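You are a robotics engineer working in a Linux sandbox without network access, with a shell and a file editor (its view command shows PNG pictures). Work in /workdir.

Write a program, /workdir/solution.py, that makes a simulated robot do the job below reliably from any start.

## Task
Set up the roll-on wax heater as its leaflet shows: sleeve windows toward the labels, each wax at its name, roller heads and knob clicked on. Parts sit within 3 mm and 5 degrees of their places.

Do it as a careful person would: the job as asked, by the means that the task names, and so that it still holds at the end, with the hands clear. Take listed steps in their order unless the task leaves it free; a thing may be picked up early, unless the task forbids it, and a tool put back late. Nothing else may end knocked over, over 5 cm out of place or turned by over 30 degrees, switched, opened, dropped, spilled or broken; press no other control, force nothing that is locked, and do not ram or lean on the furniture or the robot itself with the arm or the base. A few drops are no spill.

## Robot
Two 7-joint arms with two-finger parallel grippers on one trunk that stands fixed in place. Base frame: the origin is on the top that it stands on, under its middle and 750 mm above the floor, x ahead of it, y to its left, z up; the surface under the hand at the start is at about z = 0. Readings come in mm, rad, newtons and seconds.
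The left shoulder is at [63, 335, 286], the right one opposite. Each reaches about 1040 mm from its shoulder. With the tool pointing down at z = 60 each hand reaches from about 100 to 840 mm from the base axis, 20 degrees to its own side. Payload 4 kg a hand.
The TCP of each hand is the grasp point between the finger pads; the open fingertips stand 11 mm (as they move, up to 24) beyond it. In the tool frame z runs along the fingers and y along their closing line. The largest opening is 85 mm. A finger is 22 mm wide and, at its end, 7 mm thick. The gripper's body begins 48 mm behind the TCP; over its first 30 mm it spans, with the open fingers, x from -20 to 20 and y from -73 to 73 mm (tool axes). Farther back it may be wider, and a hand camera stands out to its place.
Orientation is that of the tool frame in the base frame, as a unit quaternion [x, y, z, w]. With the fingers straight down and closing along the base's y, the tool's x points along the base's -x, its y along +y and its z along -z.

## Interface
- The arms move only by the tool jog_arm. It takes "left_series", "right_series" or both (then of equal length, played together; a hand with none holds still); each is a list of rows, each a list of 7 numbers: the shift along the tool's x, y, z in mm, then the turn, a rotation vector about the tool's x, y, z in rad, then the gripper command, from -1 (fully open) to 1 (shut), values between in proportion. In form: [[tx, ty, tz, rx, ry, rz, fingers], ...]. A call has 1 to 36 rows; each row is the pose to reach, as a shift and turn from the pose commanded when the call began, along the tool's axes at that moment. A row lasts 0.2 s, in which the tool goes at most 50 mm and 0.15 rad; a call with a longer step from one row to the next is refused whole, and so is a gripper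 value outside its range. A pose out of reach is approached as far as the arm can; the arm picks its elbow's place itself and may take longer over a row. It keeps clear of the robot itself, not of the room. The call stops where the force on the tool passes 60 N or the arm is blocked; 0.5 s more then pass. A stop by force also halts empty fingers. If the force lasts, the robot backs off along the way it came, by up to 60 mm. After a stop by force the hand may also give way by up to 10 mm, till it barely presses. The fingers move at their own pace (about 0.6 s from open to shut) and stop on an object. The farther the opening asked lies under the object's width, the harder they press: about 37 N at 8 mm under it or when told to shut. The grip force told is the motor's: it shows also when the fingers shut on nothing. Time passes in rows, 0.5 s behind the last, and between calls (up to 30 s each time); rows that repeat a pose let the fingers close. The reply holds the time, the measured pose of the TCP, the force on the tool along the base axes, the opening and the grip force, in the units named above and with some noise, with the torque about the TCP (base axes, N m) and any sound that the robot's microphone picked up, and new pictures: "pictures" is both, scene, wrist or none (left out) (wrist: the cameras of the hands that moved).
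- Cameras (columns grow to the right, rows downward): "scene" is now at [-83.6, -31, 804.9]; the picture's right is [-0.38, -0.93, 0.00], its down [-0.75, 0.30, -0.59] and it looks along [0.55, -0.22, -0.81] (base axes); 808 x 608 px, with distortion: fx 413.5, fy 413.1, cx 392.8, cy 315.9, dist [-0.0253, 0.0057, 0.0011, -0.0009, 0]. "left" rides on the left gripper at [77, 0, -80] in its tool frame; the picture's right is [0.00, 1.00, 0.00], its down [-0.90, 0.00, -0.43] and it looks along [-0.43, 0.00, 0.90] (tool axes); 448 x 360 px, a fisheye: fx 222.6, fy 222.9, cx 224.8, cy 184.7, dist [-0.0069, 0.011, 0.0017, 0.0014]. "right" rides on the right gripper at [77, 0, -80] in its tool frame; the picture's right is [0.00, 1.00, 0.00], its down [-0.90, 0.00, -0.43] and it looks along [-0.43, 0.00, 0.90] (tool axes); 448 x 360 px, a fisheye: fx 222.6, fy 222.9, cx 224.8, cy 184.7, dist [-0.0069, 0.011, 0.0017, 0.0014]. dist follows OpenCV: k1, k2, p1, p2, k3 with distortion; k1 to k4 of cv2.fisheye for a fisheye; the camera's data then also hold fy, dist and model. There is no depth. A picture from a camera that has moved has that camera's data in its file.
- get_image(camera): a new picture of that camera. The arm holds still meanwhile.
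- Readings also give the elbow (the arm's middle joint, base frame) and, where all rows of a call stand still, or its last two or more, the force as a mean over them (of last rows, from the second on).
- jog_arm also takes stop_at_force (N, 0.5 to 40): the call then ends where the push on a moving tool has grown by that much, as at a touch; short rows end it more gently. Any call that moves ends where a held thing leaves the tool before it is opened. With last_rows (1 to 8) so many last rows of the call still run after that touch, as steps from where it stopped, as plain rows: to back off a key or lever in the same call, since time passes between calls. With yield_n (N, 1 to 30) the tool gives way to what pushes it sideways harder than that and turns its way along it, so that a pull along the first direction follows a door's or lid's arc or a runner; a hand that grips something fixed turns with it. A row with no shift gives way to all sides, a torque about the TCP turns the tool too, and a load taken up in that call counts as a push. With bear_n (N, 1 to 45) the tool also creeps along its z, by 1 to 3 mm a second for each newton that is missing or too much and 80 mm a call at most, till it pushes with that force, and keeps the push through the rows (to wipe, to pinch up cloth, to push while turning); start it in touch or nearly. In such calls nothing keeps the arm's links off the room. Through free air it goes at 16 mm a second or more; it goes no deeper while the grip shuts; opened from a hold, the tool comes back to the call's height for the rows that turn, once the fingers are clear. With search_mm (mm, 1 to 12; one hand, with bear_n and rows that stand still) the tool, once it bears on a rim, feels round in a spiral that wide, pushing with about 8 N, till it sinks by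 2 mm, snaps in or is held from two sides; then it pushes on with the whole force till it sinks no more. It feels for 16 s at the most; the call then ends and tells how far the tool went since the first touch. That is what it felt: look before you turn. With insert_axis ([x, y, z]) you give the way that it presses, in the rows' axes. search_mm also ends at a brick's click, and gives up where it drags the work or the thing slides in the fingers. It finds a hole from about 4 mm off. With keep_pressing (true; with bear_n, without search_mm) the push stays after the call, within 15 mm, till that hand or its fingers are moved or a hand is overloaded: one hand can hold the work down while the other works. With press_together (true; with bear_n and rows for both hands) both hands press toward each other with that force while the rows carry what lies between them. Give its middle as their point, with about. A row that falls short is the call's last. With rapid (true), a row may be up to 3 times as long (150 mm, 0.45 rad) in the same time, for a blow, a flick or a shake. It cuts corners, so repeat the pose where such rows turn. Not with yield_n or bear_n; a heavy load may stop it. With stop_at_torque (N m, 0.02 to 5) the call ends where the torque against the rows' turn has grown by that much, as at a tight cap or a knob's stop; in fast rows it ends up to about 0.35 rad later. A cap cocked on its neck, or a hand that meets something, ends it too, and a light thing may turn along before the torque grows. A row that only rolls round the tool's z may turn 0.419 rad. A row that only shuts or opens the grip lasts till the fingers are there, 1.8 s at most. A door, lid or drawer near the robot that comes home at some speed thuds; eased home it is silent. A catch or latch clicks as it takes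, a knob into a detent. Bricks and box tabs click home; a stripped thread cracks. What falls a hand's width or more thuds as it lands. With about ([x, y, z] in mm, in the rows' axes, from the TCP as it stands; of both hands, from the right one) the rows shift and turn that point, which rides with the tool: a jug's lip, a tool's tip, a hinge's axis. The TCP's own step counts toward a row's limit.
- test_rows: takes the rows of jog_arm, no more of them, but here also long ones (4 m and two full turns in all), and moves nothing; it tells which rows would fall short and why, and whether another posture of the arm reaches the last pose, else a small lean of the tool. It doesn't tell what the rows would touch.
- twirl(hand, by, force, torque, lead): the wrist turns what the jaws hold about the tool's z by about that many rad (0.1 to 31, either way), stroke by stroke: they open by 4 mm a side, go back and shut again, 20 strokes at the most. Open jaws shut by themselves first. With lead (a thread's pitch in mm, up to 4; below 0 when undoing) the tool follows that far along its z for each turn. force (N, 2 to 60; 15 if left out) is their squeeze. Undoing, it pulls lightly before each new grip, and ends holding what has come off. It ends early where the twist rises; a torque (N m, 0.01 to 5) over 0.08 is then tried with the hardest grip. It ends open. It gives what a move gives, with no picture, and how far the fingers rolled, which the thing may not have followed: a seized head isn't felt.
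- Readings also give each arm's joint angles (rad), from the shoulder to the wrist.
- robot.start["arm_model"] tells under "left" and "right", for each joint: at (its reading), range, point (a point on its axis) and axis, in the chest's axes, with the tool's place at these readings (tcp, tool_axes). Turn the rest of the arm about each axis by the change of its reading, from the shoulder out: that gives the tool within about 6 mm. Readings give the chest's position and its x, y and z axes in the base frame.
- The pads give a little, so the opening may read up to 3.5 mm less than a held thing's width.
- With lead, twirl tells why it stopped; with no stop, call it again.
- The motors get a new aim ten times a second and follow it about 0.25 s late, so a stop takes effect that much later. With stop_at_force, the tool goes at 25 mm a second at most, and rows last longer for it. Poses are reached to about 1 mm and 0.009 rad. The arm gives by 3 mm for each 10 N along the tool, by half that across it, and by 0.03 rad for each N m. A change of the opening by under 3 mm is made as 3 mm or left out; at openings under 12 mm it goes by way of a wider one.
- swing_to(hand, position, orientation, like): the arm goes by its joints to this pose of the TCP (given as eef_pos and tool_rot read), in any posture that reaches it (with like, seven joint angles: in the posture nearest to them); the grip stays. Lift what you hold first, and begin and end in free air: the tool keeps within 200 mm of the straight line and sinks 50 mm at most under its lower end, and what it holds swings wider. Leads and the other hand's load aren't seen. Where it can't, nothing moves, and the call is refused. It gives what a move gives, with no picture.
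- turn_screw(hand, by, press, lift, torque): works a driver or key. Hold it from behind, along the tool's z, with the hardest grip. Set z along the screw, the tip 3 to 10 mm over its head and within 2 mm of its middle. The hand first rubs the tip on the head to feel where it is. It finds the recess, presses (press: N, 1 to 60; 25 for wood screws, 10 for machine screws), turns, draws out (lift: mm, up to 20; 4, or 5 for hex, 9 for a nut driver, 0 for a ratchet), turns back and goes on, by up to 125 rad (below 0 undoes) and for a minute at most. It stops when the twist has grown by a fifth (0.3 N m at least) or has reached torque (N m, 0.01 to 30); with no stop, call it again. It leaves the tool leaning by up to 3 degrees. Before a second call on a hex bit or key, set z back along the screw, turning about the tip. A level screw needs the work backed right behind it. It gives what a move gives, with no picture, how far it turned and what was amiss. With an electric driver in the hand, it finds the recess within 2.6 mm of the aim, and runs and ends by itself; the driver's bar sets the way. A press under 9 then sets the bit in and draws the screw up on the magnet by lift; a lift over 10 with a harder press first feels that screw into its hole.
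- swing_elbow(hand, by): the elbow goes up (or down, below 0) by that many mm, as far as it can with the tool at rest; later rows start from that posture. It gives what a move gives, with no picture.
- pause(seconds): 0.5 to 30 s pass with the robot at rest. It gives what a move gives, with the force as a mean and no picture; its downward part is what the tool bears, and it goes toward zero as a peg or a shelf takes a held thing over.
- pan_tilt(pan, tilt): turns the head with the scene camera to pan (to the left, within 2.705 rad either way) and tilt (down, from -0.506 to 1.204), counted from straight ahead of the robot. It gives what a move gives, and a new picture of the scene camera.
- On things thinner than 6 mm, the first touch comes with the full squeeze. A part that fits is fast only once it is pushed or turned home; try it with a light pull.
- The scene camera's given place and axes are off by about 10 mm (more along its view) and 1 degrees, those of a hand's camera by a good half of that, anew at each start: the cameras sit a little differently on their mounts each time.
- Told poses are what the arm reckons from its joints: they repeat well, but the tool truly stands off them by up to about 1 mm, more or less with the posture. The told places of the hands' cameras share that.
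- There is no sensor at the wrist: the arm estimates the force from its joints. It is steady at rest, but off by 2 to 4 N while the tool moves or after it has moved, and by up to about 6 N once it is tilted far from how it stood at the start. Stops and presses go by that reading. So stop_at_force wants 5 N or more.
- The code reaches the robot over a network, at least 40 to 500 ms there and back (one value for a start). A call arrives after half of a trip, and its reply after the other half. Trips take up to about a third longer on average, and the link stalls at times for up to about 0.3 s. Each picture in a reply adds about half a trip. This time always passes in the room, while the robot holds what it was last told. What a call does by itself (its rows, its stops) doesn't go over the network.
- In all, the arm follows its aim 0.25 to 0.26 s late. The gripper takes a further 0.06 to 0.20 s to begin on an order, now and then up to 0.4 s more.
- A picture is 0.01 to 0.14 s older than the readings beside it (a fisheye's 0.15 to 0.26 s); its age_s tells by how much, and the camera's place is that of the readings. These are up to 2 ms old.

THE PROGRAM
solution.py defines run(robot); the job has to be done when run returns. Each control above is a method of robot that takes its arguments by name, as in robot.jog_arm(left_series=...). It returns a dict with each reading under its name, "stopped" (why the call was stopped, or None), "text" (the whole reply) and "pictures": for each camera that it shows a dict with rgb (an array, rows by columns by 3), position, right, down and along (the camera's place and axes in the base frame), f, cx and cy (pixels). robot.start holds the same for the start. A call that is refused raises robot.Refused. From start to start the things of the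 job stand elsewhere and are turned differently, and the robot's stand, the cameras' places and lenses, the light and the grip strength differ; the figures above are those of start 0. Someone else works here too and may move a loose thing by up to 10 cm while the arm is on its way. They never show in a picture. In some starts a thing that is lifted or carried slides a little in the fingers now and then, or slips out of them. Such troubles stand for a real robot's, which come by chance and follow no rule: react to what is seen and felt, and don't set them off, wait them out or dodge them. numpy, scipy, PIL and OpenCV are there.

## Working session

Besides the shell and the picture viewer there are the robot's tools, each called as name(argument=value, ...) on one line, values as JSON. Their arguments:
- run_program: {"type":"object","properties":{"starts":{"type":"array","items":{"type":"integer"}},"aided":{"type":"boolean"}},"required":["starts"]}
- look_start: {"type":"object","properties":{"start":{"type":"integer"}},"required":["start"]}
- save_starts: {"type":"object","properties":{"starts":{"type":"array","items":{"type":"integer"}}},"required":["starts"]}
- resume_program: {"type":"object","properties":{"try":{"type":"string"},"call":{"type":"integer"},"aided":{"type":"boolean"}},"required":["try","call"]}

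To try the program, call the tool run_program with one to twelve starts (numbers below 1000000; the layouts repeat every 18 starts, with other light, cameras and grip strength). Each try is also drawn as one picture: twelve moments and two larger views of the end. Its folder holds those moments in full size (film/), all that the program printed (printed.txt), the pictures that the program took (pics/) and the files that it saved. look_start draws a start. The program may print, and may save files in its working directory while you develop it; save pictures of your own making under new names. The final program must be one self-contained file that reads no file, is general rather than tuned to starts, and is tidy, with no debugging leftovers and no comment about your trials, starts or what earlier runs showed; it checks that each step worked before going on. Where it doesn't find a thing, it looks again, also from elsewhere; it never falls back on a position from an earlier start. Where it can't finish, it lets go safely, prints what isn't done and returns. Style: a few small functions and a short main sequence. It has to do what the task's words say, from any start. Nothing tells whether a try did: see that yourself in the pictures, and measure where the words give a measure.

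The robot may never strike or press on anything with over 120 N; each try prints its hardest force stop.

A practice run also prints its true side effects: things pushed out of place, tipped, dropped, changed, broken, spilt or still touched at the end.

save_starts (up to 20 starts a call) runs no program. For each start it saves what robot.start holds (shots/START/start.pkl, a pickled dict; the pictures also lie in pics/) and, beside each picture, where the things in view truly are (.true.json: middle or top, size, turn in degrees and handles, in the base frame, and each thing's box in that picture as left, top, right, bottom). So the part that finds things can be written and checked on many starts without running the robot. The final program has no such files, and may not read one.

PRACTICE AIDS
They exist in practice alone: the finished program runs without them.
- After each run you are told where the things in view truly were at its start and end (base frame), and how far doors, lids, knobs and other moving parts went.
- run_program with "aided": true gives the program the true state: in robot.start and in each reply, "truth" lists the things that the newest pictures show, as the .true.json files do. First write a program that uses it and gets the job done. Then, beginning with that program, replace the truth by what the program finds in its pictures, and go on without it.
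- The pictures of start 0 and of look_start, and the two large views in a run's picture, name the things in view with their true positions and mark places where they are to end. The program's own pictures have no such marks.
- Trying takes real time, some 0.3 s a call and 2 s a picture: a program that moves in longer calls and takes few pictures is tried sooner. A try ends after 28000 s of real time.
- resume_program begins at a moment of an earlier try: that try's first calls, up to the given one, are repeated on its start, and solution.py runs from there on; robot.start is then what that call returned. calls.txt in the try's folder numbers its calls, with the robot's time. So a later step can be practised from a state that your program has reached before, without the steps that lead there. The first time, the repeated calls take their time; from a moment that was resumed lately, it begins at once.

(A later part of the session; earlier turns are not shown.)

```bash
cd /workdir && cat src/g_job.py
```

```text
# ---------------------------------------------------------------- taking and putting

def move_with_dock(bench, where):
    shift = where @ inv(bench.dock.pose)
    for thing in (bench.dock, *bench.seated):
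        thing.pose = shift @ thing.pose


def track_dock(bench, arm, views):
    """Keeps the dock and what sits in it where the views show them; if it has gone from there, finds it anew."""
    dock, blockers = bench.dock, bench.blockers(bench.dock)
    T, support = fit(dock.shape, dock.pose, views, blockers, (3, 3, .1, .0005, .0005, .02))
    trace("dock", n=len(support), score=score(support), off=between(dock.pose, T))
    if len(support) < 40 or score(support) > .35:
        return move_with_dock(bench, T)
    views = bench.views(arm, dock.middle, 350, dock.pose[:3, 0], 3, dock, *bench.seated, slant=.36)
    found = spot_dock(views, dock.middle, 300, bench.blockers(dock, *bench.seated), .45)
    if found:
        move_with_dock(bench, found.pose)
    raise Trouble("the dock is not where it was")


def see_load(bench, arm, view):
    """Finds from a picture how the part sits in the fingers, for it may have slid down or swung."""
    part, blockers = arm.load, bench.blockers(arm.load)
    downward = arm.pose @ pose(turn=np.arctan2(-arm.pose[2, 0], -arm.pose[2, 2]) * Y)

    def refit(x, z, turn):
        start = downward @ pose((x, 0, z), turn * Y) @ inv(downward) @ part.pose
        return fit(part.shape, start, [view], blockers, (5, .3, 5, .005, .15, .005), (9, 6, 4, 3, 2, 2, 1.5), arm.pose)

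    def worth(fitted):
        slide = between(arm.pose, fitted[0] @ inv(arm.grip))
        return merit(fitted) - .2 * norm(slide[:3]) - 12 * norm(slide[3:])

    kept = fit(part.shape, part.pose, [view], blockers, (.8, .3, .8, .005, .012, .005), (3, 2, 2, 1.5), arm.pose)
    slides = product((0, -6, 6), range(-7, 36, 7), (0, -.2, .2, -.45, .45)) if score(kept[1]) < .6 else [(0, 0, 0)]
    slid = max((refit(*slide) for slide in slides), key=worth)
    T, support = slid if score(slid[1]) > max(score(kept[1]) + .06, .45) and worth(slid) > merit(kept) + 2 else kept
    trace("load", n=len(support), kept=score(kept[1]), slid=score(slid[1]), off=between(arm.pose, T @ inv(arm.grip)))
    if score(support) > .3:
        part.pose, arm.grip = T, inv(arm.pose) @ T


def aim(bench, arm, end, holders=()):
    """The tool's pose that puts the held part at the pose end, if the hand still has room there."""
    goal = end @ inv(arm.grip)
    shut, opened = (hand_blocks(arm.gap + spare, fingertip(arm.gap)) for spare in (0, 8))
    if (room(arm, goal[None], opened, bench.obstacles(arm, *holders))[0] < 1
            or room(arm, goal[None], shut, solids([*holders, bench.board]))[0] < -2):
        raise Trouble(f"the {arm.load.kind} has slid so that the hand has no room to put it in its place")
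    return goal


def back_off(arm, gap):
    """Opens the fingers so wide and draws them back."""
    arm.load = None
    arm.jog([arm.pose], gap)
    arm.follow(sweep(arm.pose, arm.pose @ pose(-BACK_OFF * Z)))


def give_up_grip(bench, arm, goal, opening, why):
    bench.failed_holds.append(goal)
    back_off(arm, opening)
    raise Trouble(why)


def pick(bench, arm, part, move):
    """Takes a part, after a last look that it is still there."""
    bench.go(arm, skewed(part, move.skew) @ move.grip @ pose(-BACK_OFF * Z), move.opening)
    T, support = fit(part.shape, part.pose, [arm.look()], bench.blockers(part), (1.5, 1.5, .5, .01, .01, .04))
    trace("pick", n=len(support), score=score(support), off=between(part.pose, T))
    if score(support) < .45 * part.score:
        part.score = 0
        bench.failed_holds.append(part.pose @ move.grip)
        raise Trouble(f"the {part.kind} is not where it was")
    part.pose = T
    goal = skewed(part, move.skew) @ move.grip
    arm.follow(sweep(arm.pose, goal @ pose(-(BACK_OFF - 10) * Z)))
    if arm.feel(goal, 9) and norm(arm.pose[:3, 3] - goal[:3, 3]) > 2.5:
        give_up_grip(bench, arm, goal, move.opening, f"the fingers met something on their way to the {part.kind}")
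    arm.jog([arm.pose], move.width - 8)
    trace("shut", gap=arm.gap, off=between(goal, arm.pose))
    if not -4 < arm.gap - move.width < 2.5 + 35 * abs(move.skew):
        give_up_grip(bench, arm, goal, move.opening, f"the fingers hold {arm.gap:.0f} mm, not the {part.kind}")
    arm.load, arm.grip = part, inv(move.grip)
    lift = 25 + min(1.5 * part.shape.size[2], 70) * bool(part.holders)
    part.holders = []
    arm.follow(sweep(arm.pose, raised(arm.pose, lift)))


def set_down(bench, arm, end, release):
    """Sets the held part down so that it lies as in the pose end."""
    part = arm.load
    bench.go(arm, raised(end, HOVER) @ inv(arm.grip))
    see_load(bench, arm, arm.look())
    goal = aim(bench, arm, end)
    arm.follow(sweep(arm.pose, raised(goal, HOVER)))
    touched = arm.feel(raised(goal, 8), 9) or arm.feel(raised(goal, -40), 6, 1.5)
    trace("down", touched=touched, off=between(goal, arm.pose))
    if not touched:
        raise Trouble(f"nothing bears the {part.kind} where it was to be set down")
    back_off(arm, release)
    part.pose, part.views = righted(part, part.pose) if end[2, 2] > .7 else part.pose, []


def put_aside(bench, arm):
    """Sets whatever the hand holds down on a free place, lying as nearly as may be as it does now."""
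    part = arm.load
    turns = sorted(steady_turns(part.kind), key=lambda turn: -pose(turn=turn)[2, :3] @ part.pose[2, :3])[:2]
    for lift in (0, 5, 12):
        ends = raised(resting_places(bench, part, turns), lift)
        cost, releases = access(bench, arm, part, ends @ inv(arm.grip), np.full(len(ends), arm.gap))
        if np.isfinite(cost).any():
            best = np.argmin(cost + bench.random.random(len(cost)))
            return set_down(bench, arm, ends[best], releases[best])
    raise Trouble(f"there is no free place for the {part.kind}")


def empty_hands(bench):
    for arm in bench.arms:
        if arm.load:
            put_aside(bench, arm)


def push_out(bench, part):
    """Pushes a part that the fingers cannot get round into the open, with their shut tips."""
    arm = bench.use(bench.arms[0])
    start, shift = plan_push(bench, arm, part)
    bench.go(arm, raised(start, 50), 0)
    if not arm.feel(start, 8):
        arm.feel(shift @ start, 15)
    trace("push", off=between(shift @ start, arm.pose), shift=shift[:3, 3], lean=start[2, 2])
    part.score = 0
    arm.follow(sweep(arm.pose, pose(50 * Z - .15 * shift[:3, 3]) @ arm.pose))


# ---------------------------------------------------------------- the steps of the leaflet

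class Step:
    """One part to be seated at an offset in its holder, which is the dock or the part of an earlier step.

    Over its seat it meets the holder's rim at the height depth, and is caught in it below the height caught.
    """

    def __init__(self, name, kind, holder, offset, depth, caught, clicks=False):
        self.name, self.kind, self.holder, self.offset = name, kind, holder, offset
        self.depth, self.caught, self.clicks = depth, caught, clicks
        self.turns = np.arange(0, 2 * PI, {"knob": PI / 6, "sleeve": 2 * PI}.get(kind, PI))    # that change nothing
        self.part, self.clicked, self.tries = None, False, 0

    @property
    def holders(self):
        """What lies under the part, from the dock up."""
        return [*self.holder.holders, self.holder.part] if isinstance(self.holder, Step) else [self.holder]

    @property
    def goal(self):
        return self.holders[-1].pose @ pose(self.offset)

    def nearest(self, T):
        """Of the poses that count as seated, the one nearest to T."""
        return min(self.goal @ pose(turn=self.turns[:, None] * Z), key=lambda goal: norm(between(goal, T)[3:]))

    def height(self, T):
        return T[2, 3] - self.goal[2, 3]

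    def holds(self, T, height=3):
        """Whether a part that is seen at T sits in this seat, or at most so much over it; a click counts for much."""
        rim = pose(self.depth * Z)
        off = between(self.nearest(T) @ rim, T @ rim) / (2 if self.clicked else 1)
        square = norm(off[3:5]) < .09 and (abs(off[5]) < .09 or self.kind == "knob")
        return norm(off[:2]) < 4 and -3 < off[2] < height and square


def read_labels(dock):
    """The waxes in the order of the pockets, told by the colours of their labels."""
    def suits(x, wax):
        points = place(dock.pose, np.array([(x + dx, dy, 36.) for dx in range(-24, 25, 4) for dy in (-35, -19)]))
        return sum(cv2.remap(view.colours[COLOURS.index(wax)], np.float32(view.project(points[None])), None,
                             cv2.INTER_NEAREST).mean() for view in dock.views)

    return max(permutations(WAXES), key=lambda order: sum(map(suits, POCKETS, order)))


def leaflet_steps(dock):
    order = read_labels(dock)
    knob = Step("knob", "knob", dock, (128, 4, 36), 11, 4, clicks=True)
    sleeves = [Step(f"{wax} sleeve", "sleeve", dock, (x, 8, 16), 20, 10) for wax, x in zip(order, POCKETS)]
    waxes = [Step(f"{wax} cartridge", wax, sleeve, (0, 0, 10), 78, 58) for wax, sleeve in zip(order, sleeves)]
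    heads = [Step(f"{wax.kind} roller head", "head", wax, (0, 0, 102), 8, 7, clicks=True) for wax in waxes]
    covers = [Step(f"{wax} cover", "cover", head, (0, 0, 12), 17, 4) for wax, head in zip(order, heads)]
    return [knob, *sleeves, *waxes, *heads, *covers]


def see_holder(bench, arm, holder, view):
    """Where a holder shows in a picture; its edges lie close together, so the fit starts from several places."""
    blockers, doubt = bench.blockers(holder), (1.2, 1.2, .05, .0005, .0005, .015)
    fits = [fit(holder.shape, holder.pose @ pose(shift), [view], blockers, doubt, (2.5, 2, 1.5, 1.5))
            for shift in product((0, -3, 3), (0, -3, 3), [0])]
    T, support = max(fits, key=lambda fitted: score(fitted[1]) + .06 * (fitted is fits[0]))
    trace("holder", n=len(support), first=score(fits[0][1]), score=score(support), off=between(holder.pose, T))
    if len(support) > 20 and score(support) < .3:
        track_dock(bench, arm, [view])
        raise Trouble(f"the {holder.kind} does not show where it was")
    return T


def line_up(bench, arm, step):
    """Looks at the held part and its holder; gives the tool's pose that seats the part."""
    view, holder = arm.look(), step.holders[-1]
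    see_load(bench, arm, view)
    seen = see_holder(bench, arm, holder, view)
    return aim(bench, arm, seen @ inv(holder.pose) @ step.nearest(arm.load.pose), step.holders)


def press(arm, stages):
    """Presses straight down, stage by stage (force, step) till a click is heard, and then once more."""
    for force, step in stages:
        arm.feel(raised(arm.pose, -12 - force / 1.5), force, step)
        trace("press", force=force, z=arm.pose[2, 3], clicked=arm.clicked)
        if arm.clicked:
            arm.feel(raised(arm.pose, -25), 22, 1.5)
            return


def insert(bench, arm, step, attempt):
    """Lowers the held part into its holder, feeling for the opening if it meets the rim; tells whether it went in."""
    def over():
        return arm.pose[2, 3] - goal[2, 3]

    beside = place(pose(turn=2.5 * attempt * Z), 1.4 * X) * (attempt > 0)     # later attempts aim a little to the side
    for height in (14, 5):
        goal = pose(beside) @ line_up(bench, arm, step)
        if arm.feel(raised(goal, step.depth + height), 9):
            trace("early", over=over())
            arm.grip = inv(arm.pose) @ raised(arm.load.pose, step.depth - step.height(arm.load.pose))   # it hangs lower
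            return False
        arm.follow([raised(goal, step.depth + height)])
    arm.clicked = False
    arm.feel(raised(goal, -8), 8, 2 if step.depth < 30 else 3)
    trace("touch", over=over(), off=between(goal, arm.pose))
    if over() > step.caught + (1 if attempt % 2 else 2.5):
        arm.jog([arm.pose], bear_n=15, search_mm=3 + attempt // 2, insert_axis=(-arm.pose[2, :3]).tolist())
        trace("spiral", over=over(), off=between(goal, arm.pose), why=str(arm.reply["stopped"])[29:80])
    if step.clicks and over() < step.caught + 2.5:
        press(arm, ((26, 1.3), (40, 1.3)))
    elif not step.clicks and 2 < over() < step.depth - 8:
        arm.feel(raised(arm.pose, -over() - 12), 15, 3)
    see_load(bench, arm, arm.look())
    trace("in", over=step.height(arm.load.pose), clicked=arm.clicked)
    return step.clicks and arm.clicked or step.height(arm.load.pose) < step.caught


def seat(bench, arm, step, move):
    """Brings the held part over its holder, puts it in and lets go."""
    part = arm.load
    bench.go(arm, raised(move.end, step.depth + HOVER) @ inv(arm.grip))
    for attempt in range(6):
        if insert(bench, arm, step, attempt):
            part.pose, part.holders = raised(step.nearest(part.pose), step.height(part.pose)), step.holders
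            back_off(arm, move.release)
            step.clicked = step.clicks and arm.clicked
            return
        arm.follow(sweep(arm.pose, raised(arm.pose, max(step.depth + 30 - step.height(part.pose), 20))))
    bench.failed_holds.append(move.end @ move.grip)
    raise Trouble(f"the {step.name} does not go in")


def press_on_top(bench, arm, step, part):
    """Pushes a part home with the fingertips: shut ones, or on a sleeve one on each wall."""
    gap, top = 26 * (part.kind == "sleeve"), part.shape.points[:, 2].max()
    goals = step.nearest(part.pose) @ pose((top + fingertip(gap)) * Z, [0 * Z, PI * Z]) @ DOWN
    free = room(arm, goals, hand_blocks(gap, fingertip(gap)), bench.obstacles(arm, part, *step.holders))
    goal = goals[np.argmin(arm.strain(goals) + (free < 5))]
    above = raised(goal, max(step.height(part.pose), 0) + 30)
    bench.go(arm, above, gap)
    arm.clicked = False
    arm.feel(raised(goal, -5), 8 if step.clicks else 20, 3)
    trace("top", over=arm.pose[2, 3] - goal[2, 3])
    if step.clicks:
        press(arm, ((30, 1.3), (40, 1.3), (40, 4)))
    arm.follow(sweep(arm.pose, raised(above, 20)))
    step.clicked = step.clicks and arm.clicked


def sits(bench, arm, step, part):
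    """Looks whether a part sits as it should, from the labels' side and in doubt from more; notes how it lies."""
    views, height = [arm.look()], step.height(part.pose)
    for direction in ((0, .7, -1), (.6, .2, -1), (-.6, .2, -1)):
        middle = place(step.nearest(part.pose), part.shape.middle)
        view = bench.view(arm, middle, 190, bench.dock.pose[:3, :3] @ direction, part, *step.holders)
        views += [view] if view else []
        track_dock(bench, arm, views)
        blockers, starts = bench.blockers(part), raised(step.nearest(part.pose), np.array([0, height]))
        fits = [fit(part.shape, T, views, blockers, (3, 3, 4, .05, .05, .1)) for T in starts]
        part.pose, support = max(fits, key=merit)
        part.score = score(support) if part.kind != "sleeve" else settle(part, views, blockers).score
        trace("check", score=part.score, off=between(step.nearest(part.pose), part.pose))
        if part.score > .35 and step.holds(part.pose):
            part.pose = step.nearest(part.pose)
            return True
    part.score *= part.score > .35
    return False


def find_part(bench, step):
    """The loose part for a step that is easiest to take, freshly seen from close by."""
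    def ease(part):
        move = plan_move(bench, bench.arms[:1], part, part.pose, step, 0)
        on_heater = level_distance(part.middle[None], bench.dock)[0] == 0
        return ((move.cost if move else 20) + 10 * (part.score < SURE) + 8 * max(part.tries - 2, 0)
                - 20 * on_heater - 50 * (part.holders == step.holders))

    def known():
        return [part for part in bench.loose if part.kind == step.kind]

    searches = [search_from_head, search_all_round, search_on_heater, search_all_round]
    if step.tries > 4 and step.kind in missing(bench) or min((part.tries for part in known()), default=0) > 3:
        searches[step.tries % 4](bench, step, LIKELY)
    for looks in range(14):
        lost, least = next((part for part in bench.loose if not part.score), None), max(SURE - .015 * looks, LIKELY)
        if lost:
            inspect(bench, lost, least)
            if step.kind in missing(bench) and level_distance(lost.middle[None], bench.dock)[0] < 120:
                search_on_heater(bench, step, LIKELY)
            trace("lost", kind=step.kind, things=[(t.kind, t.score, t.pose) for t in known()])
        elif known():
            part = inspect(bench, min(known(), key=ease), least)
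            trace("inspect", kind=step.kind, found=part and (part.score, part.pose))
            if part:
                part.tries += 1
                return part
        elif searches:
            searches.pop(0)(bench, step, LIKELY - .03 * (3 - len(searches)))
            trace("search", kind=step.kind, left=len(searches), things=[(t.kind, t.score, t.pose) for t in known()])
    raise Trouble(f"no {step.kind} is to be seen")


def try_step(bench, step):
    """Brings a part one move nearer to its seat; once it is there, sees that it sits right."""
    empty_hands(bench)
    part, arm = find_part(bench, step), bench.arms[0]
    if not step.holds(part.pose, step.caught + 2):
        move = choose_move(bench, part, step)
        if not move:
            return push_out(bench, part)
        trace("move", name=step.name, side=move.arm.side, cost=move.cost, seats=move.seats, skew=move.skew, grip=move.grip, end=move.end, part=part.pose)
        arm, step.clicked = bench.use(move.arm), False
        pick(bench, arm, part, move)
        if not move.seats:
            return set_down(bench, arm, move.end, min(move.release - move.width + arm.gap, OPEN))
        seat(bench, arm, step, move)
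    if not step.clicked and (step.clicks or step.height(part.pose) > 3):
        arm = bench.use(bench.arms[0])
        press_on_top(bench, arm, step, part)
    if not sits(bench, arm, step, part):
        raise Trouble(f"the {step.name} does not show in its seat as it should")
    if step.clicks and not step.clicked:
        print(f"No click was heard from the {step.name}, but it sits at its depth.")
    step.part, part.holders, part.views, arm.snags = part, step.holders, [], NOTHING
    bench.loose.remove(part)
    bench.seated.append(part)


def look_over(bench, step):
    """Looks again at a part that was seated, and takes its step up again if it has come out."""
    empty_hands(bench)
    part = step.part
    if not sits(bench, bench.use(bench.arms[0]), step, part):
        step.part = None
        bench.seated.remove(part)
        bench.loose.append(part)
        raise Trouble("it no longer sits in its place")


def clear_hand(bench, arm):
    if arm.load:
        put_aside(bench, arm)
    arm.park()


def let_go(bench, arm):
    """Lowers what the hand still holds till something bears it, lets go and leaves."""
    if arm.load:
        arm.feel(raised(arm.pose, -arm.load.middle[2]), 6, 3)
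        back_off(arm, min(arm.gap + 10, OPEN))
    clear_hand(bench, arm)


def tried(name, action, bench, *arguments):
    """Tells whether an action went without trouble, and prints the trouble if not."""
    try:
        action(bench, *arguments)
    except (Trouble, bench.robot.Refused) as trouble:
        print(f"{name}: {trouble}")
        return False
    return True


def work_through(bench, steps):
    """Works on the first step that is not done, till all are or that one has been tried too often."""
    while (step := next((step for step in steps if not step.part), None)) and step.tries < 24:
        step.tries += 1
        if not tried(step.name, try_step, bench, step) and isinstance(step.holder, Step):
            tried(step.holder.name, look_over, bench, step.holder)


def run(robot):
    bench, steps = Bench(robot), []
    if any(tried("first look", take_stock, bench) for _ in range(3)):
        trace("stock", things=[(t.kind, t.score, t.pose) for t in bench.things() + [bench.board] if t], mount=bench.arms[0].mount)
        steps = leaflet_steps(bench.dock)
        work_through(bench, steps)
        for step in steps:
            if step.part and step.kind in ("knob", "cover"):
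                tried(step.name, look_over, bench, step)
        work_through(bench, steps)
    for arm in bench.arms:
        if not any(tried(f"{arm.side} hand", way, bench, arm) for way in (clear_hand, clear_hand, let_go)):
            print(f"Not done: the {arm.side} hand is not parked.")
    undone = [step.name for step in steps if not step.part] if steps else ["everything"]
    print("Not done: " + ", ".join(undone) if undone else "The heater is set up.")
```

```bash
cd /workdir && cat src/e_bench.py
```

```text
# ---------------------------------------------------------------- the bench: what lies where, and ways through it

def slab(height):
    return block((-2000, 2000), (-2000, 2000), (-200, height))[None]


def solids(things):
    return np.concatenate([NOTHING, *(thing.blocks for thing in things)])


def level_distance(points, thing):
    """How far points lie, seen from above, from the oblong that an upright thing covers."""
    own, points = thing.shape.points[:, :2], place(inv(thing.pose), points)[:, :2]
    return norm(points - points.clip(own.min(0), own.max(0)), axis=1)


def room(arm, poses, hand, fixed):
    """How far the arm stays from the fixed blocks at each pose; far below zero where it cannot get there."""
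    gaps, reached = np.full(len(poses), -999.), np.flatnonzero(arm.strain(poses) < 1)
    for first in range(0, len(reached), 400):
        some = reached[first:first + 400]
        gaps[some] = clearance(arm.blocks(poses[some], hand), fixed)
    return gaps


class Bench:
    """What is known of the things on the table, and the moves and looks that keep clear of them."""

    def __init__(self, robot):
        self.robot = robot
        self.arms = [Arm(robot, side) for side in ("left", "right")]    # the one nearer the dock comes first
        self.dock = self.board = self.leaflet = None
        self.loose, self.seated, self.failed_holds = [], [], []
        self.headroom = 280             # hands travel above this, for what has not been seen
        self.random = np.random.default_rng(0)

    def things(self, *but):
        return [thing for thing in (self.dock, self.leaflet, *self.seated, *self.loose) if thing and thing not in but]

    def blockers(self, *but):
        """What may hide a thing from a camera."""
        return np.concatenate([TRUNK, grown(solids(thing for thing in self.things(*but) if thing.score), -1)])

    def obstacles(self, arm, *but):
        other = self.arms[arm is self.arms[0]]
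        resting_arm = other.blocks(other.pose[None], hand_blocks(OPEN, 24))[0] if other.parked else NOTHING
        return np.concatenate([TRUNK, resting_arm, arm.snags, solids(self.things(arm.load, *but))])

    def detours(self, arm, goal):
        """Ways across to the goal: the spots passed, the length in rows, and a toll for where a load could fall."""
        dock, ends = self.dock.pose, np.array([arm.pose[:3, 3], goal[:3, 3]])
        lanes = [place(dock, place(inv(dock), ends[first:]) * X + y * Y)[:, :2]
                 for y in (-120, 120) for first in (0, 1)]
        arcs = [[arm.shoulder[:2] + r * np.array([np.cos(a), np.sin(a)])]
                for r in (300, 420, 540) for a in np.arange(-5, 6) * .4]
        zones, ways = ((self.dock, 70, 0), (self.leaflet, 70, 0), (self.board, 60, 180)), []
        for via in [[], *lanes, *arcs]:
            spots = sweep(pose(ends[0]) @ DOWN, pose(ends[1] * (1, 1, 0) + ends[0] * Z) @ DOWN, via=via)[:, :3, 3]
            risk = sum(ramp(level_distance(spots, thing), safe, unsafe).sum() for thing, safe, unsafe in zones)
            ways.append((via, len(spots), 3 * risk * bool(arm.load) + 3 * (len(via) > 0)))
        return ways

    def route(self, arm, goal, gap):
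        """A free path to the goal: up, across (by a detour if need be) and down; None if there is none."""
        hand = hand_blocks(max(gap, arm.gap), fingertip(min(gap, arm.gap)))
        hand = np.concatenate([hand, arm.grip @ arm.load.shape.blocks]) if arm.load else hand
        fixed = np.concatenate([self.obstacles(arm), slab(0)])
        above = np.concatenate([fixed, slab(self.headroom - 12)])

        def way_out(T, height):
            margin = min(room(arm, T[None], hand, fixed)[0] - 2, 10)
            for step in (0 * X, -70 * T[:3, 2], *(60 * compass(8) + 18 * Z)):
                aside = pose(step) @ T
                path = np.concatenate([[T], sweep(T, aside)[:99 * step.any()], sweep(aside, arm.aloft(aside, height))])
                if room(arm, path[-1:], hand, above)[0] > 12 and room(arm, path, hand, fixed).min() > margin:
                    return path
            return None

        detours, options = self.detours(arm, goal), []
        for height in range(140, 460, 30):
            up, down = way_out(arm.pose, height), way_out(goal, height)
            for long_way in (False, True) if up is not None and down is not None else ():
                rows, turning = len(up) + len(down) + height / 30, len(sweep(up[-1], down[-1], long_way))
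                options += [(rows + max(length, turning) + toll, up, long_way, via, down)
                            for via, length, toll in detours]
        for _, up, long_way, via, down in sorted(options, key=lambda option: option[0]):
            across = sweep(up[-1], down[-1], long_way, via)
            if room(arm, across, hand, above).min() > 12:
                return np.concatenate([up[1:], up[-1:], across, down[::-1]])
        return None

    def go(self, arm, goal, gap=None):
        for get_ready in (arm.untwist, arm.park):
            get_ready()
            path = self.route(arm, goal, arm.gap if gap is None else gap)
            if path is not None:
                return arm.follow(path, gap)
        self.failed_holds.append(goal)
        raise Trouble(f"the {arm.side} arm finds no free way")

    def view(self, arm, target, distance, direction=-Z, *but):
        """Looks at a point from about this distance and direction; None where the arm cannot get to do that."""
        arm.untwist()
        farther = np.array([1, 1.12, 1.25, 1.45, 1.8])
        poses = np.concatenate([pose(target) @ LEANING @ pose(-EYE - k * distance * GAZE) for k in farther])
        cost = (3 * norm(poses[:, :3, :3] @ GAZE - unit(direction), axis=1) + np.arccos(-poses[:, 2, 2].clip(-1, 1))
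                + .12 * abs(arm.posture(poses)[3] - arm.posture(arm.pose)[3]) + np.repeat(2.5 * farther, len(LEANING)))
        poses = poses[np.argsort(cost + arm.strain(poses) ** 2)]
        poses = poses[(arm.strain(poses) < .85) & (poses[:, 2, 3] > self.headroom + 10)][:900]
        poses = poses[~crossed_by(poses[:, :3] @ np.r_[EYE, 1], target, self.blockers(*but)).any(0)]
        fixed = np.concatenate([self.obstacles(arm), slab(self.headroom - 15)])
        for goal in poses[room(arm, poses, hand_blocks(OPEN, fingertip(OPEN)), fixed) > 15][:6]:
            path = self.route(arm, goal, arm.gap if arm.load else OPEN)
            if path is not None:
                arm.follow(path, None if arm.load else OPEN)
                return arm.look()
        return None

    def views(self, arm, target, distance, heading, count, *but, slant=.6):
        """Looks at a point from so many sides, the first time toward the heading."""
        directions = (place(pose(turn=2 * PI * k / count * Z), unit(heading * (1, 1, 0))) for k in range(count))
        views = [self.view(arm, target, distance, slant * direction - Z, *but) for direction in directions]
        return [view for view in views if view]

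    def scene(self, target):
        """The head camera's view of a point."""
        out = target - self.robot.start["pictures"]["scene"]["position"]
        reply = self.robot.pan_tilt(pan=float(np.arctan2(out[1], out[0])),
                                    tilt=float(np.clip(np.arctan2(-out[2], norm(out[:2])), .5, 1.2)))
        return View(reply["pictures"]["scene"])

    def use(self, arm):
        """Gets the other arm out of the way, and this one's camera calibrated."""
        self.arms[arm is self.arms[0]].park()
        if not arm.calibrated:
            views = self.views(arm, self.dock.middle, 330, self.dock.pose[:3, 0], 3, self.dock, slant=.4)
            calibrate(arm, self.dock, views, self.blockers(self.dock))
            calibrate(arm, self.dock, views + self.close_views_of_dock(arm), self.blockers(self.dock))
            arm.calibrated = True
        return arm

    def close_views_of_dock(self, arm):
        T = self.dock.pose
        views = [self.view(arm, place(T, np.array([x, 0, 30])), 200, T[:3, :3] @ direction, self.dock)
                 for x, direction in ((-60, (.4, 0, -1)), (0, (0, .5, -1)), (60, (-.4, 0, -1)), (0, (0, -.3, -1)))]
        return [view for view in views if view]


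# ---------------------------------------------------------------- finding things

LOOKALIKES = [("head", "cover"), WAXES]


def spot_dock(views, middle, radius, blockers, least):
    """The dock, judged view by view, for the camera may not be calibrated yet; None where they do not show it."""
    shape, plan, found = SHAPES["dock"], Plan(views, middle, radius, blockers), []
    for rest in pose(BOARD_TOP * Z, [0 * Z, PI * Z]):
        for T in plan.peaks(shape, [rest], 3, pool=4):
            T, _ = fit(shape, T, views, blockers, (20, 20, 8, .01, .01, .2), WIDE)
            support = np.concatenate([fit_roughly(shape, T, view, blockers)[1] for view in views])
            found.append(Thing("dock", T, views, score(support)))
    return max((dock for dock in found if dock.score > least), key=lambda dock: dock.score, default=None)


def spot_board(bench, views, least):
    """The board, found by its long edges and then slid along them till its ends fit; None where it does not show."""
    def best(starts):
        fits = [fit(shape, T, views, blockers, (20, 20, 1, .01, .01, .2), WIDE) for T in starts]
        return max(fits, key=lambda fitted: score(fitted[1]), default=(pose(), np.empty(0)))

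    shape, blockers = SHAPES["board"], bench.blockers()
    T, _ = best(Plan(views, bench.dock.middle, 300, blockers).peaks(shape, [pose()], 5, pool=4))
    T, support = best(T @ pose(np.arange(-132, 133, 12)[:, None] * X))
    return Thing("board", T) if score(support) > least else None


def find_dock(bench):
    """Finds the dock with the head camera, then with the nearer hand, whose camera is calibrated on it."""
    for heading in (0, -.9, .9, -.45, .45, -1.7, 1.7):
        for arm in bench.arms:
            arm.park()
        ahead = 450 * np.array([np.cos(heading), np.sin(heading), 0])
        dock = bench.dock = spot_dock([bench.scene(ahead)], ahead, 700, NOTHING, .55)
        if dock:
            bench.arms.sort(key=lambda arm: norm(arm.shoulder - dock.middle))
            along = dock.pose[:3, :3] @ (1, heading, 0)
            views = bench.views(bench.arms[0], dock.middle, 370, along, 3, dock, slant=.36)
            bench.dock = spot_dock(views, dock.middle, 200, TRUNK, .6)
        if bench.dock:
            return calibrate(bench.arms[0], bench.dock, views, TRUNK)
    raise Trouble("the dock is not to be seen")


def survey(bench, arm, shift=(0, 0), height=380):
    """Views from above, all round the dock."""
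    ring = [(220, 160), (440, 160), (440, -160), (220, -160), (0, -160),
            (-220, -160), (-440, -160), (-440, 160), (-220, 160)]
    views = [bench.view(arm, place(bench.dock.pose, np.r_[np.add(spot, shift), 60]), height - 60) for spot in ring]
    return [view for view in views if view]


def shows_through(bench, thing):
    """Whether edges of the heater show that a thing would hide if it really lay there."""
    behind = [np.empty(0)]
    for view, other in product(thing.views, (bench.dock, *bench.seated)):
        points, *_, support = match_edges(view, other.shape, other.pose, 1.5, bench.blockers(other, thing))
        behind.append(support[crossed_by(points, view.pose[:3, 3], grown(thing.blocks, -1.5)).any(0)])
    return score(np.concatenate(behind)) > .4


def adopt(bench, found, least):
    """Adds the parts that show well enough, lie not beyond the leaflet, and take up no room that something else has."""
    for thing in sorted(found, key=lambda thing: -thing.score):
        body, core = (grown(thing.blocks[None, :1], -by) for by in (6, 99))
        free = min(clearance(body, bench.blockers(bench.leaflet))[0], clearance(core, bench.blockers())[0]) > 0
        on_table = thing.middle[2] > 0 and place(inv(bench.leaflet.pose), thing.middle)[1] < 260
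        if thing.score > least and free and on_table and not shows_through(bench, thing):
            bench.loose.append(thing)


def missing(bench):
    """The kinds of the parts that have not been seen for sure, one entry for each part."""
    sure = [thing.kind for thing in bench.seated + bench.loose if thing.score > SURE]
    return [kind for kind in PARTS for _ in range((1 if kind in ("knob", *WAXES) else 3) - sure.count(kind))]


def take_stock(bench):
    """Finds the dock, the leaflet, the board and the loose parts."""
    find_dock(bench)
    arm, dock = bench.arms[0], bench.dock
    views = dock.views + survey(bench, arm)
    where = Plan(views[:3], dock.middle, 600, TRUNK).leaflet()
    if where is None:
        where = Plan(views + [bench.scene(dock.middle)], dock.middle, 700, TRUNK).leaflet()
    if where is None:
        raise Trouble("the leaflet is not to be seen, so the hands cannot be kept clear of it")
    bench.leaflet, bench.headroom = Thing("leaflet", where, score=1.), 125
    calibrate(arm, dock, views + bench.close_views_of_dock(arm), bench.blockers(dock))
    arm.calibrated = True
    bench.board = spot_board(bench, views, .35) or spot_board(bench, survey(bench, arm, (60, 0), 300), .2)
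    if not bench.board:
        raise Trouble("the board is not to be seen")
    plan = Plan(views, dock.middle, 620, bench.blockers())
    adopt(bench, locate(plan, missing(bench), RESTS, 4), LIKELY)


def search_from_head(bench, step, least):
    """Looks for a step's part with the head camera, whose place is set right by the dock."""
    dock = bench.dock
    for arm in bench.arms:
        arm.park()
    for x in (-200, 200):
        view = bench.scene(place(dock.pose, x * X))
        seen, _ = fit_roughly(dock.shape, dock.pose, view, bench.blockers(dock))
        view.told = dock.pose @ inv(seen) @ view.told
        adopt(bench, locate(Plan([view], dock.middle, 700, bench.blockers()), [step.kind] * 3, RESTS, 4), least)


def search_on_heater(bench, step, least):
    """Looks whether a step's part has fallen into its seat, or onto the dock or what stands in it."""
    arm, heater = bench.use(bench.arms[0]), [bench.dock, *bench.seated]
    views = bench.views(arm, bench.dock.middle + 60 * Z, 280, bench.dock.pose[:3, 1], 4, *heater, slant=.4)
    if not views:
        return
    part = settle(Thing(step.kind, step.goal), views, bench.blockers())
    if (part.score > SURE and norm(part.middle - place(step.goal, part.shape.middle)) < step.depth + 10
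            and all(other.holders != step.holders for other in bench.loose)):
        part.holders = step.holders
        return bench.loose.append(part)
    plan = Plan(views, bench.dock.middle, 260, bench.blockers())
    tops = {round(place(thing.pose, thing.shape.points)[:, 2].max() / 6) * 6 for thing in heater}
    ways = [(RESTS + LEANS, 4), (LEANS, min(tops)), *((RESTS, top) for top in tops)]
    adopt(bench, [thing for rests, ground in ways for thing in locate(plan, [step.kind], rests, ground)], least)


def search_all_round(bench, step, least):
    """Looks for a step's part with a hand camera, from other places than before."""
    views = survey(bench, bench.use(bench.arms[0]), bench.random.uniform(-90, 90, 2), 300)
    plan = Plan(views, bench.dock.middle, 700, bench.blockers())
    adopt(bench, locate(plan, [step.kind] * 3, RESTS, 4) + locate(plan, [step.kind], LEANS, 4), least)


def inspect(bench, part, least):
    """Looks at a part from close by; where it is not as thought, finds out what lies around there.

    Gives the part as it now lies, or None.
    """
    arm = bench.use(bench.arms[0])
    lost, spot = not part.score, part.middle
    if lost:
        bench.loose.remove(part)
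        spot = spot * (1, 1, 0) + 30 * Z
        views = bench.views(arm, spot, 280, arm.shoulder - spot, 3, bench.dock, *bench.seated, slant=.4)
    else:
        side = part.pose[:3, 1 if abs(part.pose[2, 1]) < .7 else 0]
        views = bench.views(arm, spot, 180, side * np.sign(side @ (spot - arm.pose[:3, 3]) + 1e-6), 2, part)
        bench.loose.remove(part)
        if views and jiggle(settle(part, views, bench.blockers()), bench.blockers()).score > least and (
                part.holders or not shows_through(bench, part)):
            rivals = [settle(Thing(kind, part.pose), views, bench.blockers())
                      for group in LOOKALIKES if part.kind in group for kind in group if kind != part.kind]
            best = max([part, *rivals], key=lambda thing: thing.score)
            lay_flat(best, bench.blockers())
            bench.loose.append(best)
            return best if best is part else None
        views += bench.views(arm, spot, 280, np.cross(Z, side), 2, slant=.4)
    if views:
        for near in [thing for thing in bench.loose if norm((thing.middle - spot)[:2]) < 200]:
            showing = best_views(views, near, bench.blockers(near))
            if showing and settle(near, showing, bench.blockers(near)).score < LIKELY:
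                bench.loose.remove(near)
        plan, kinds = Plan(views, spot, 230, bench.blockers()), list(dict.fromkeys([part.kind, *missing(bench)]))
        adopt(bench, locate(plan, kinds, RESTS, 4) + locate(plan, [part.kind], LEANS, 4), least - .05)
    return None
```

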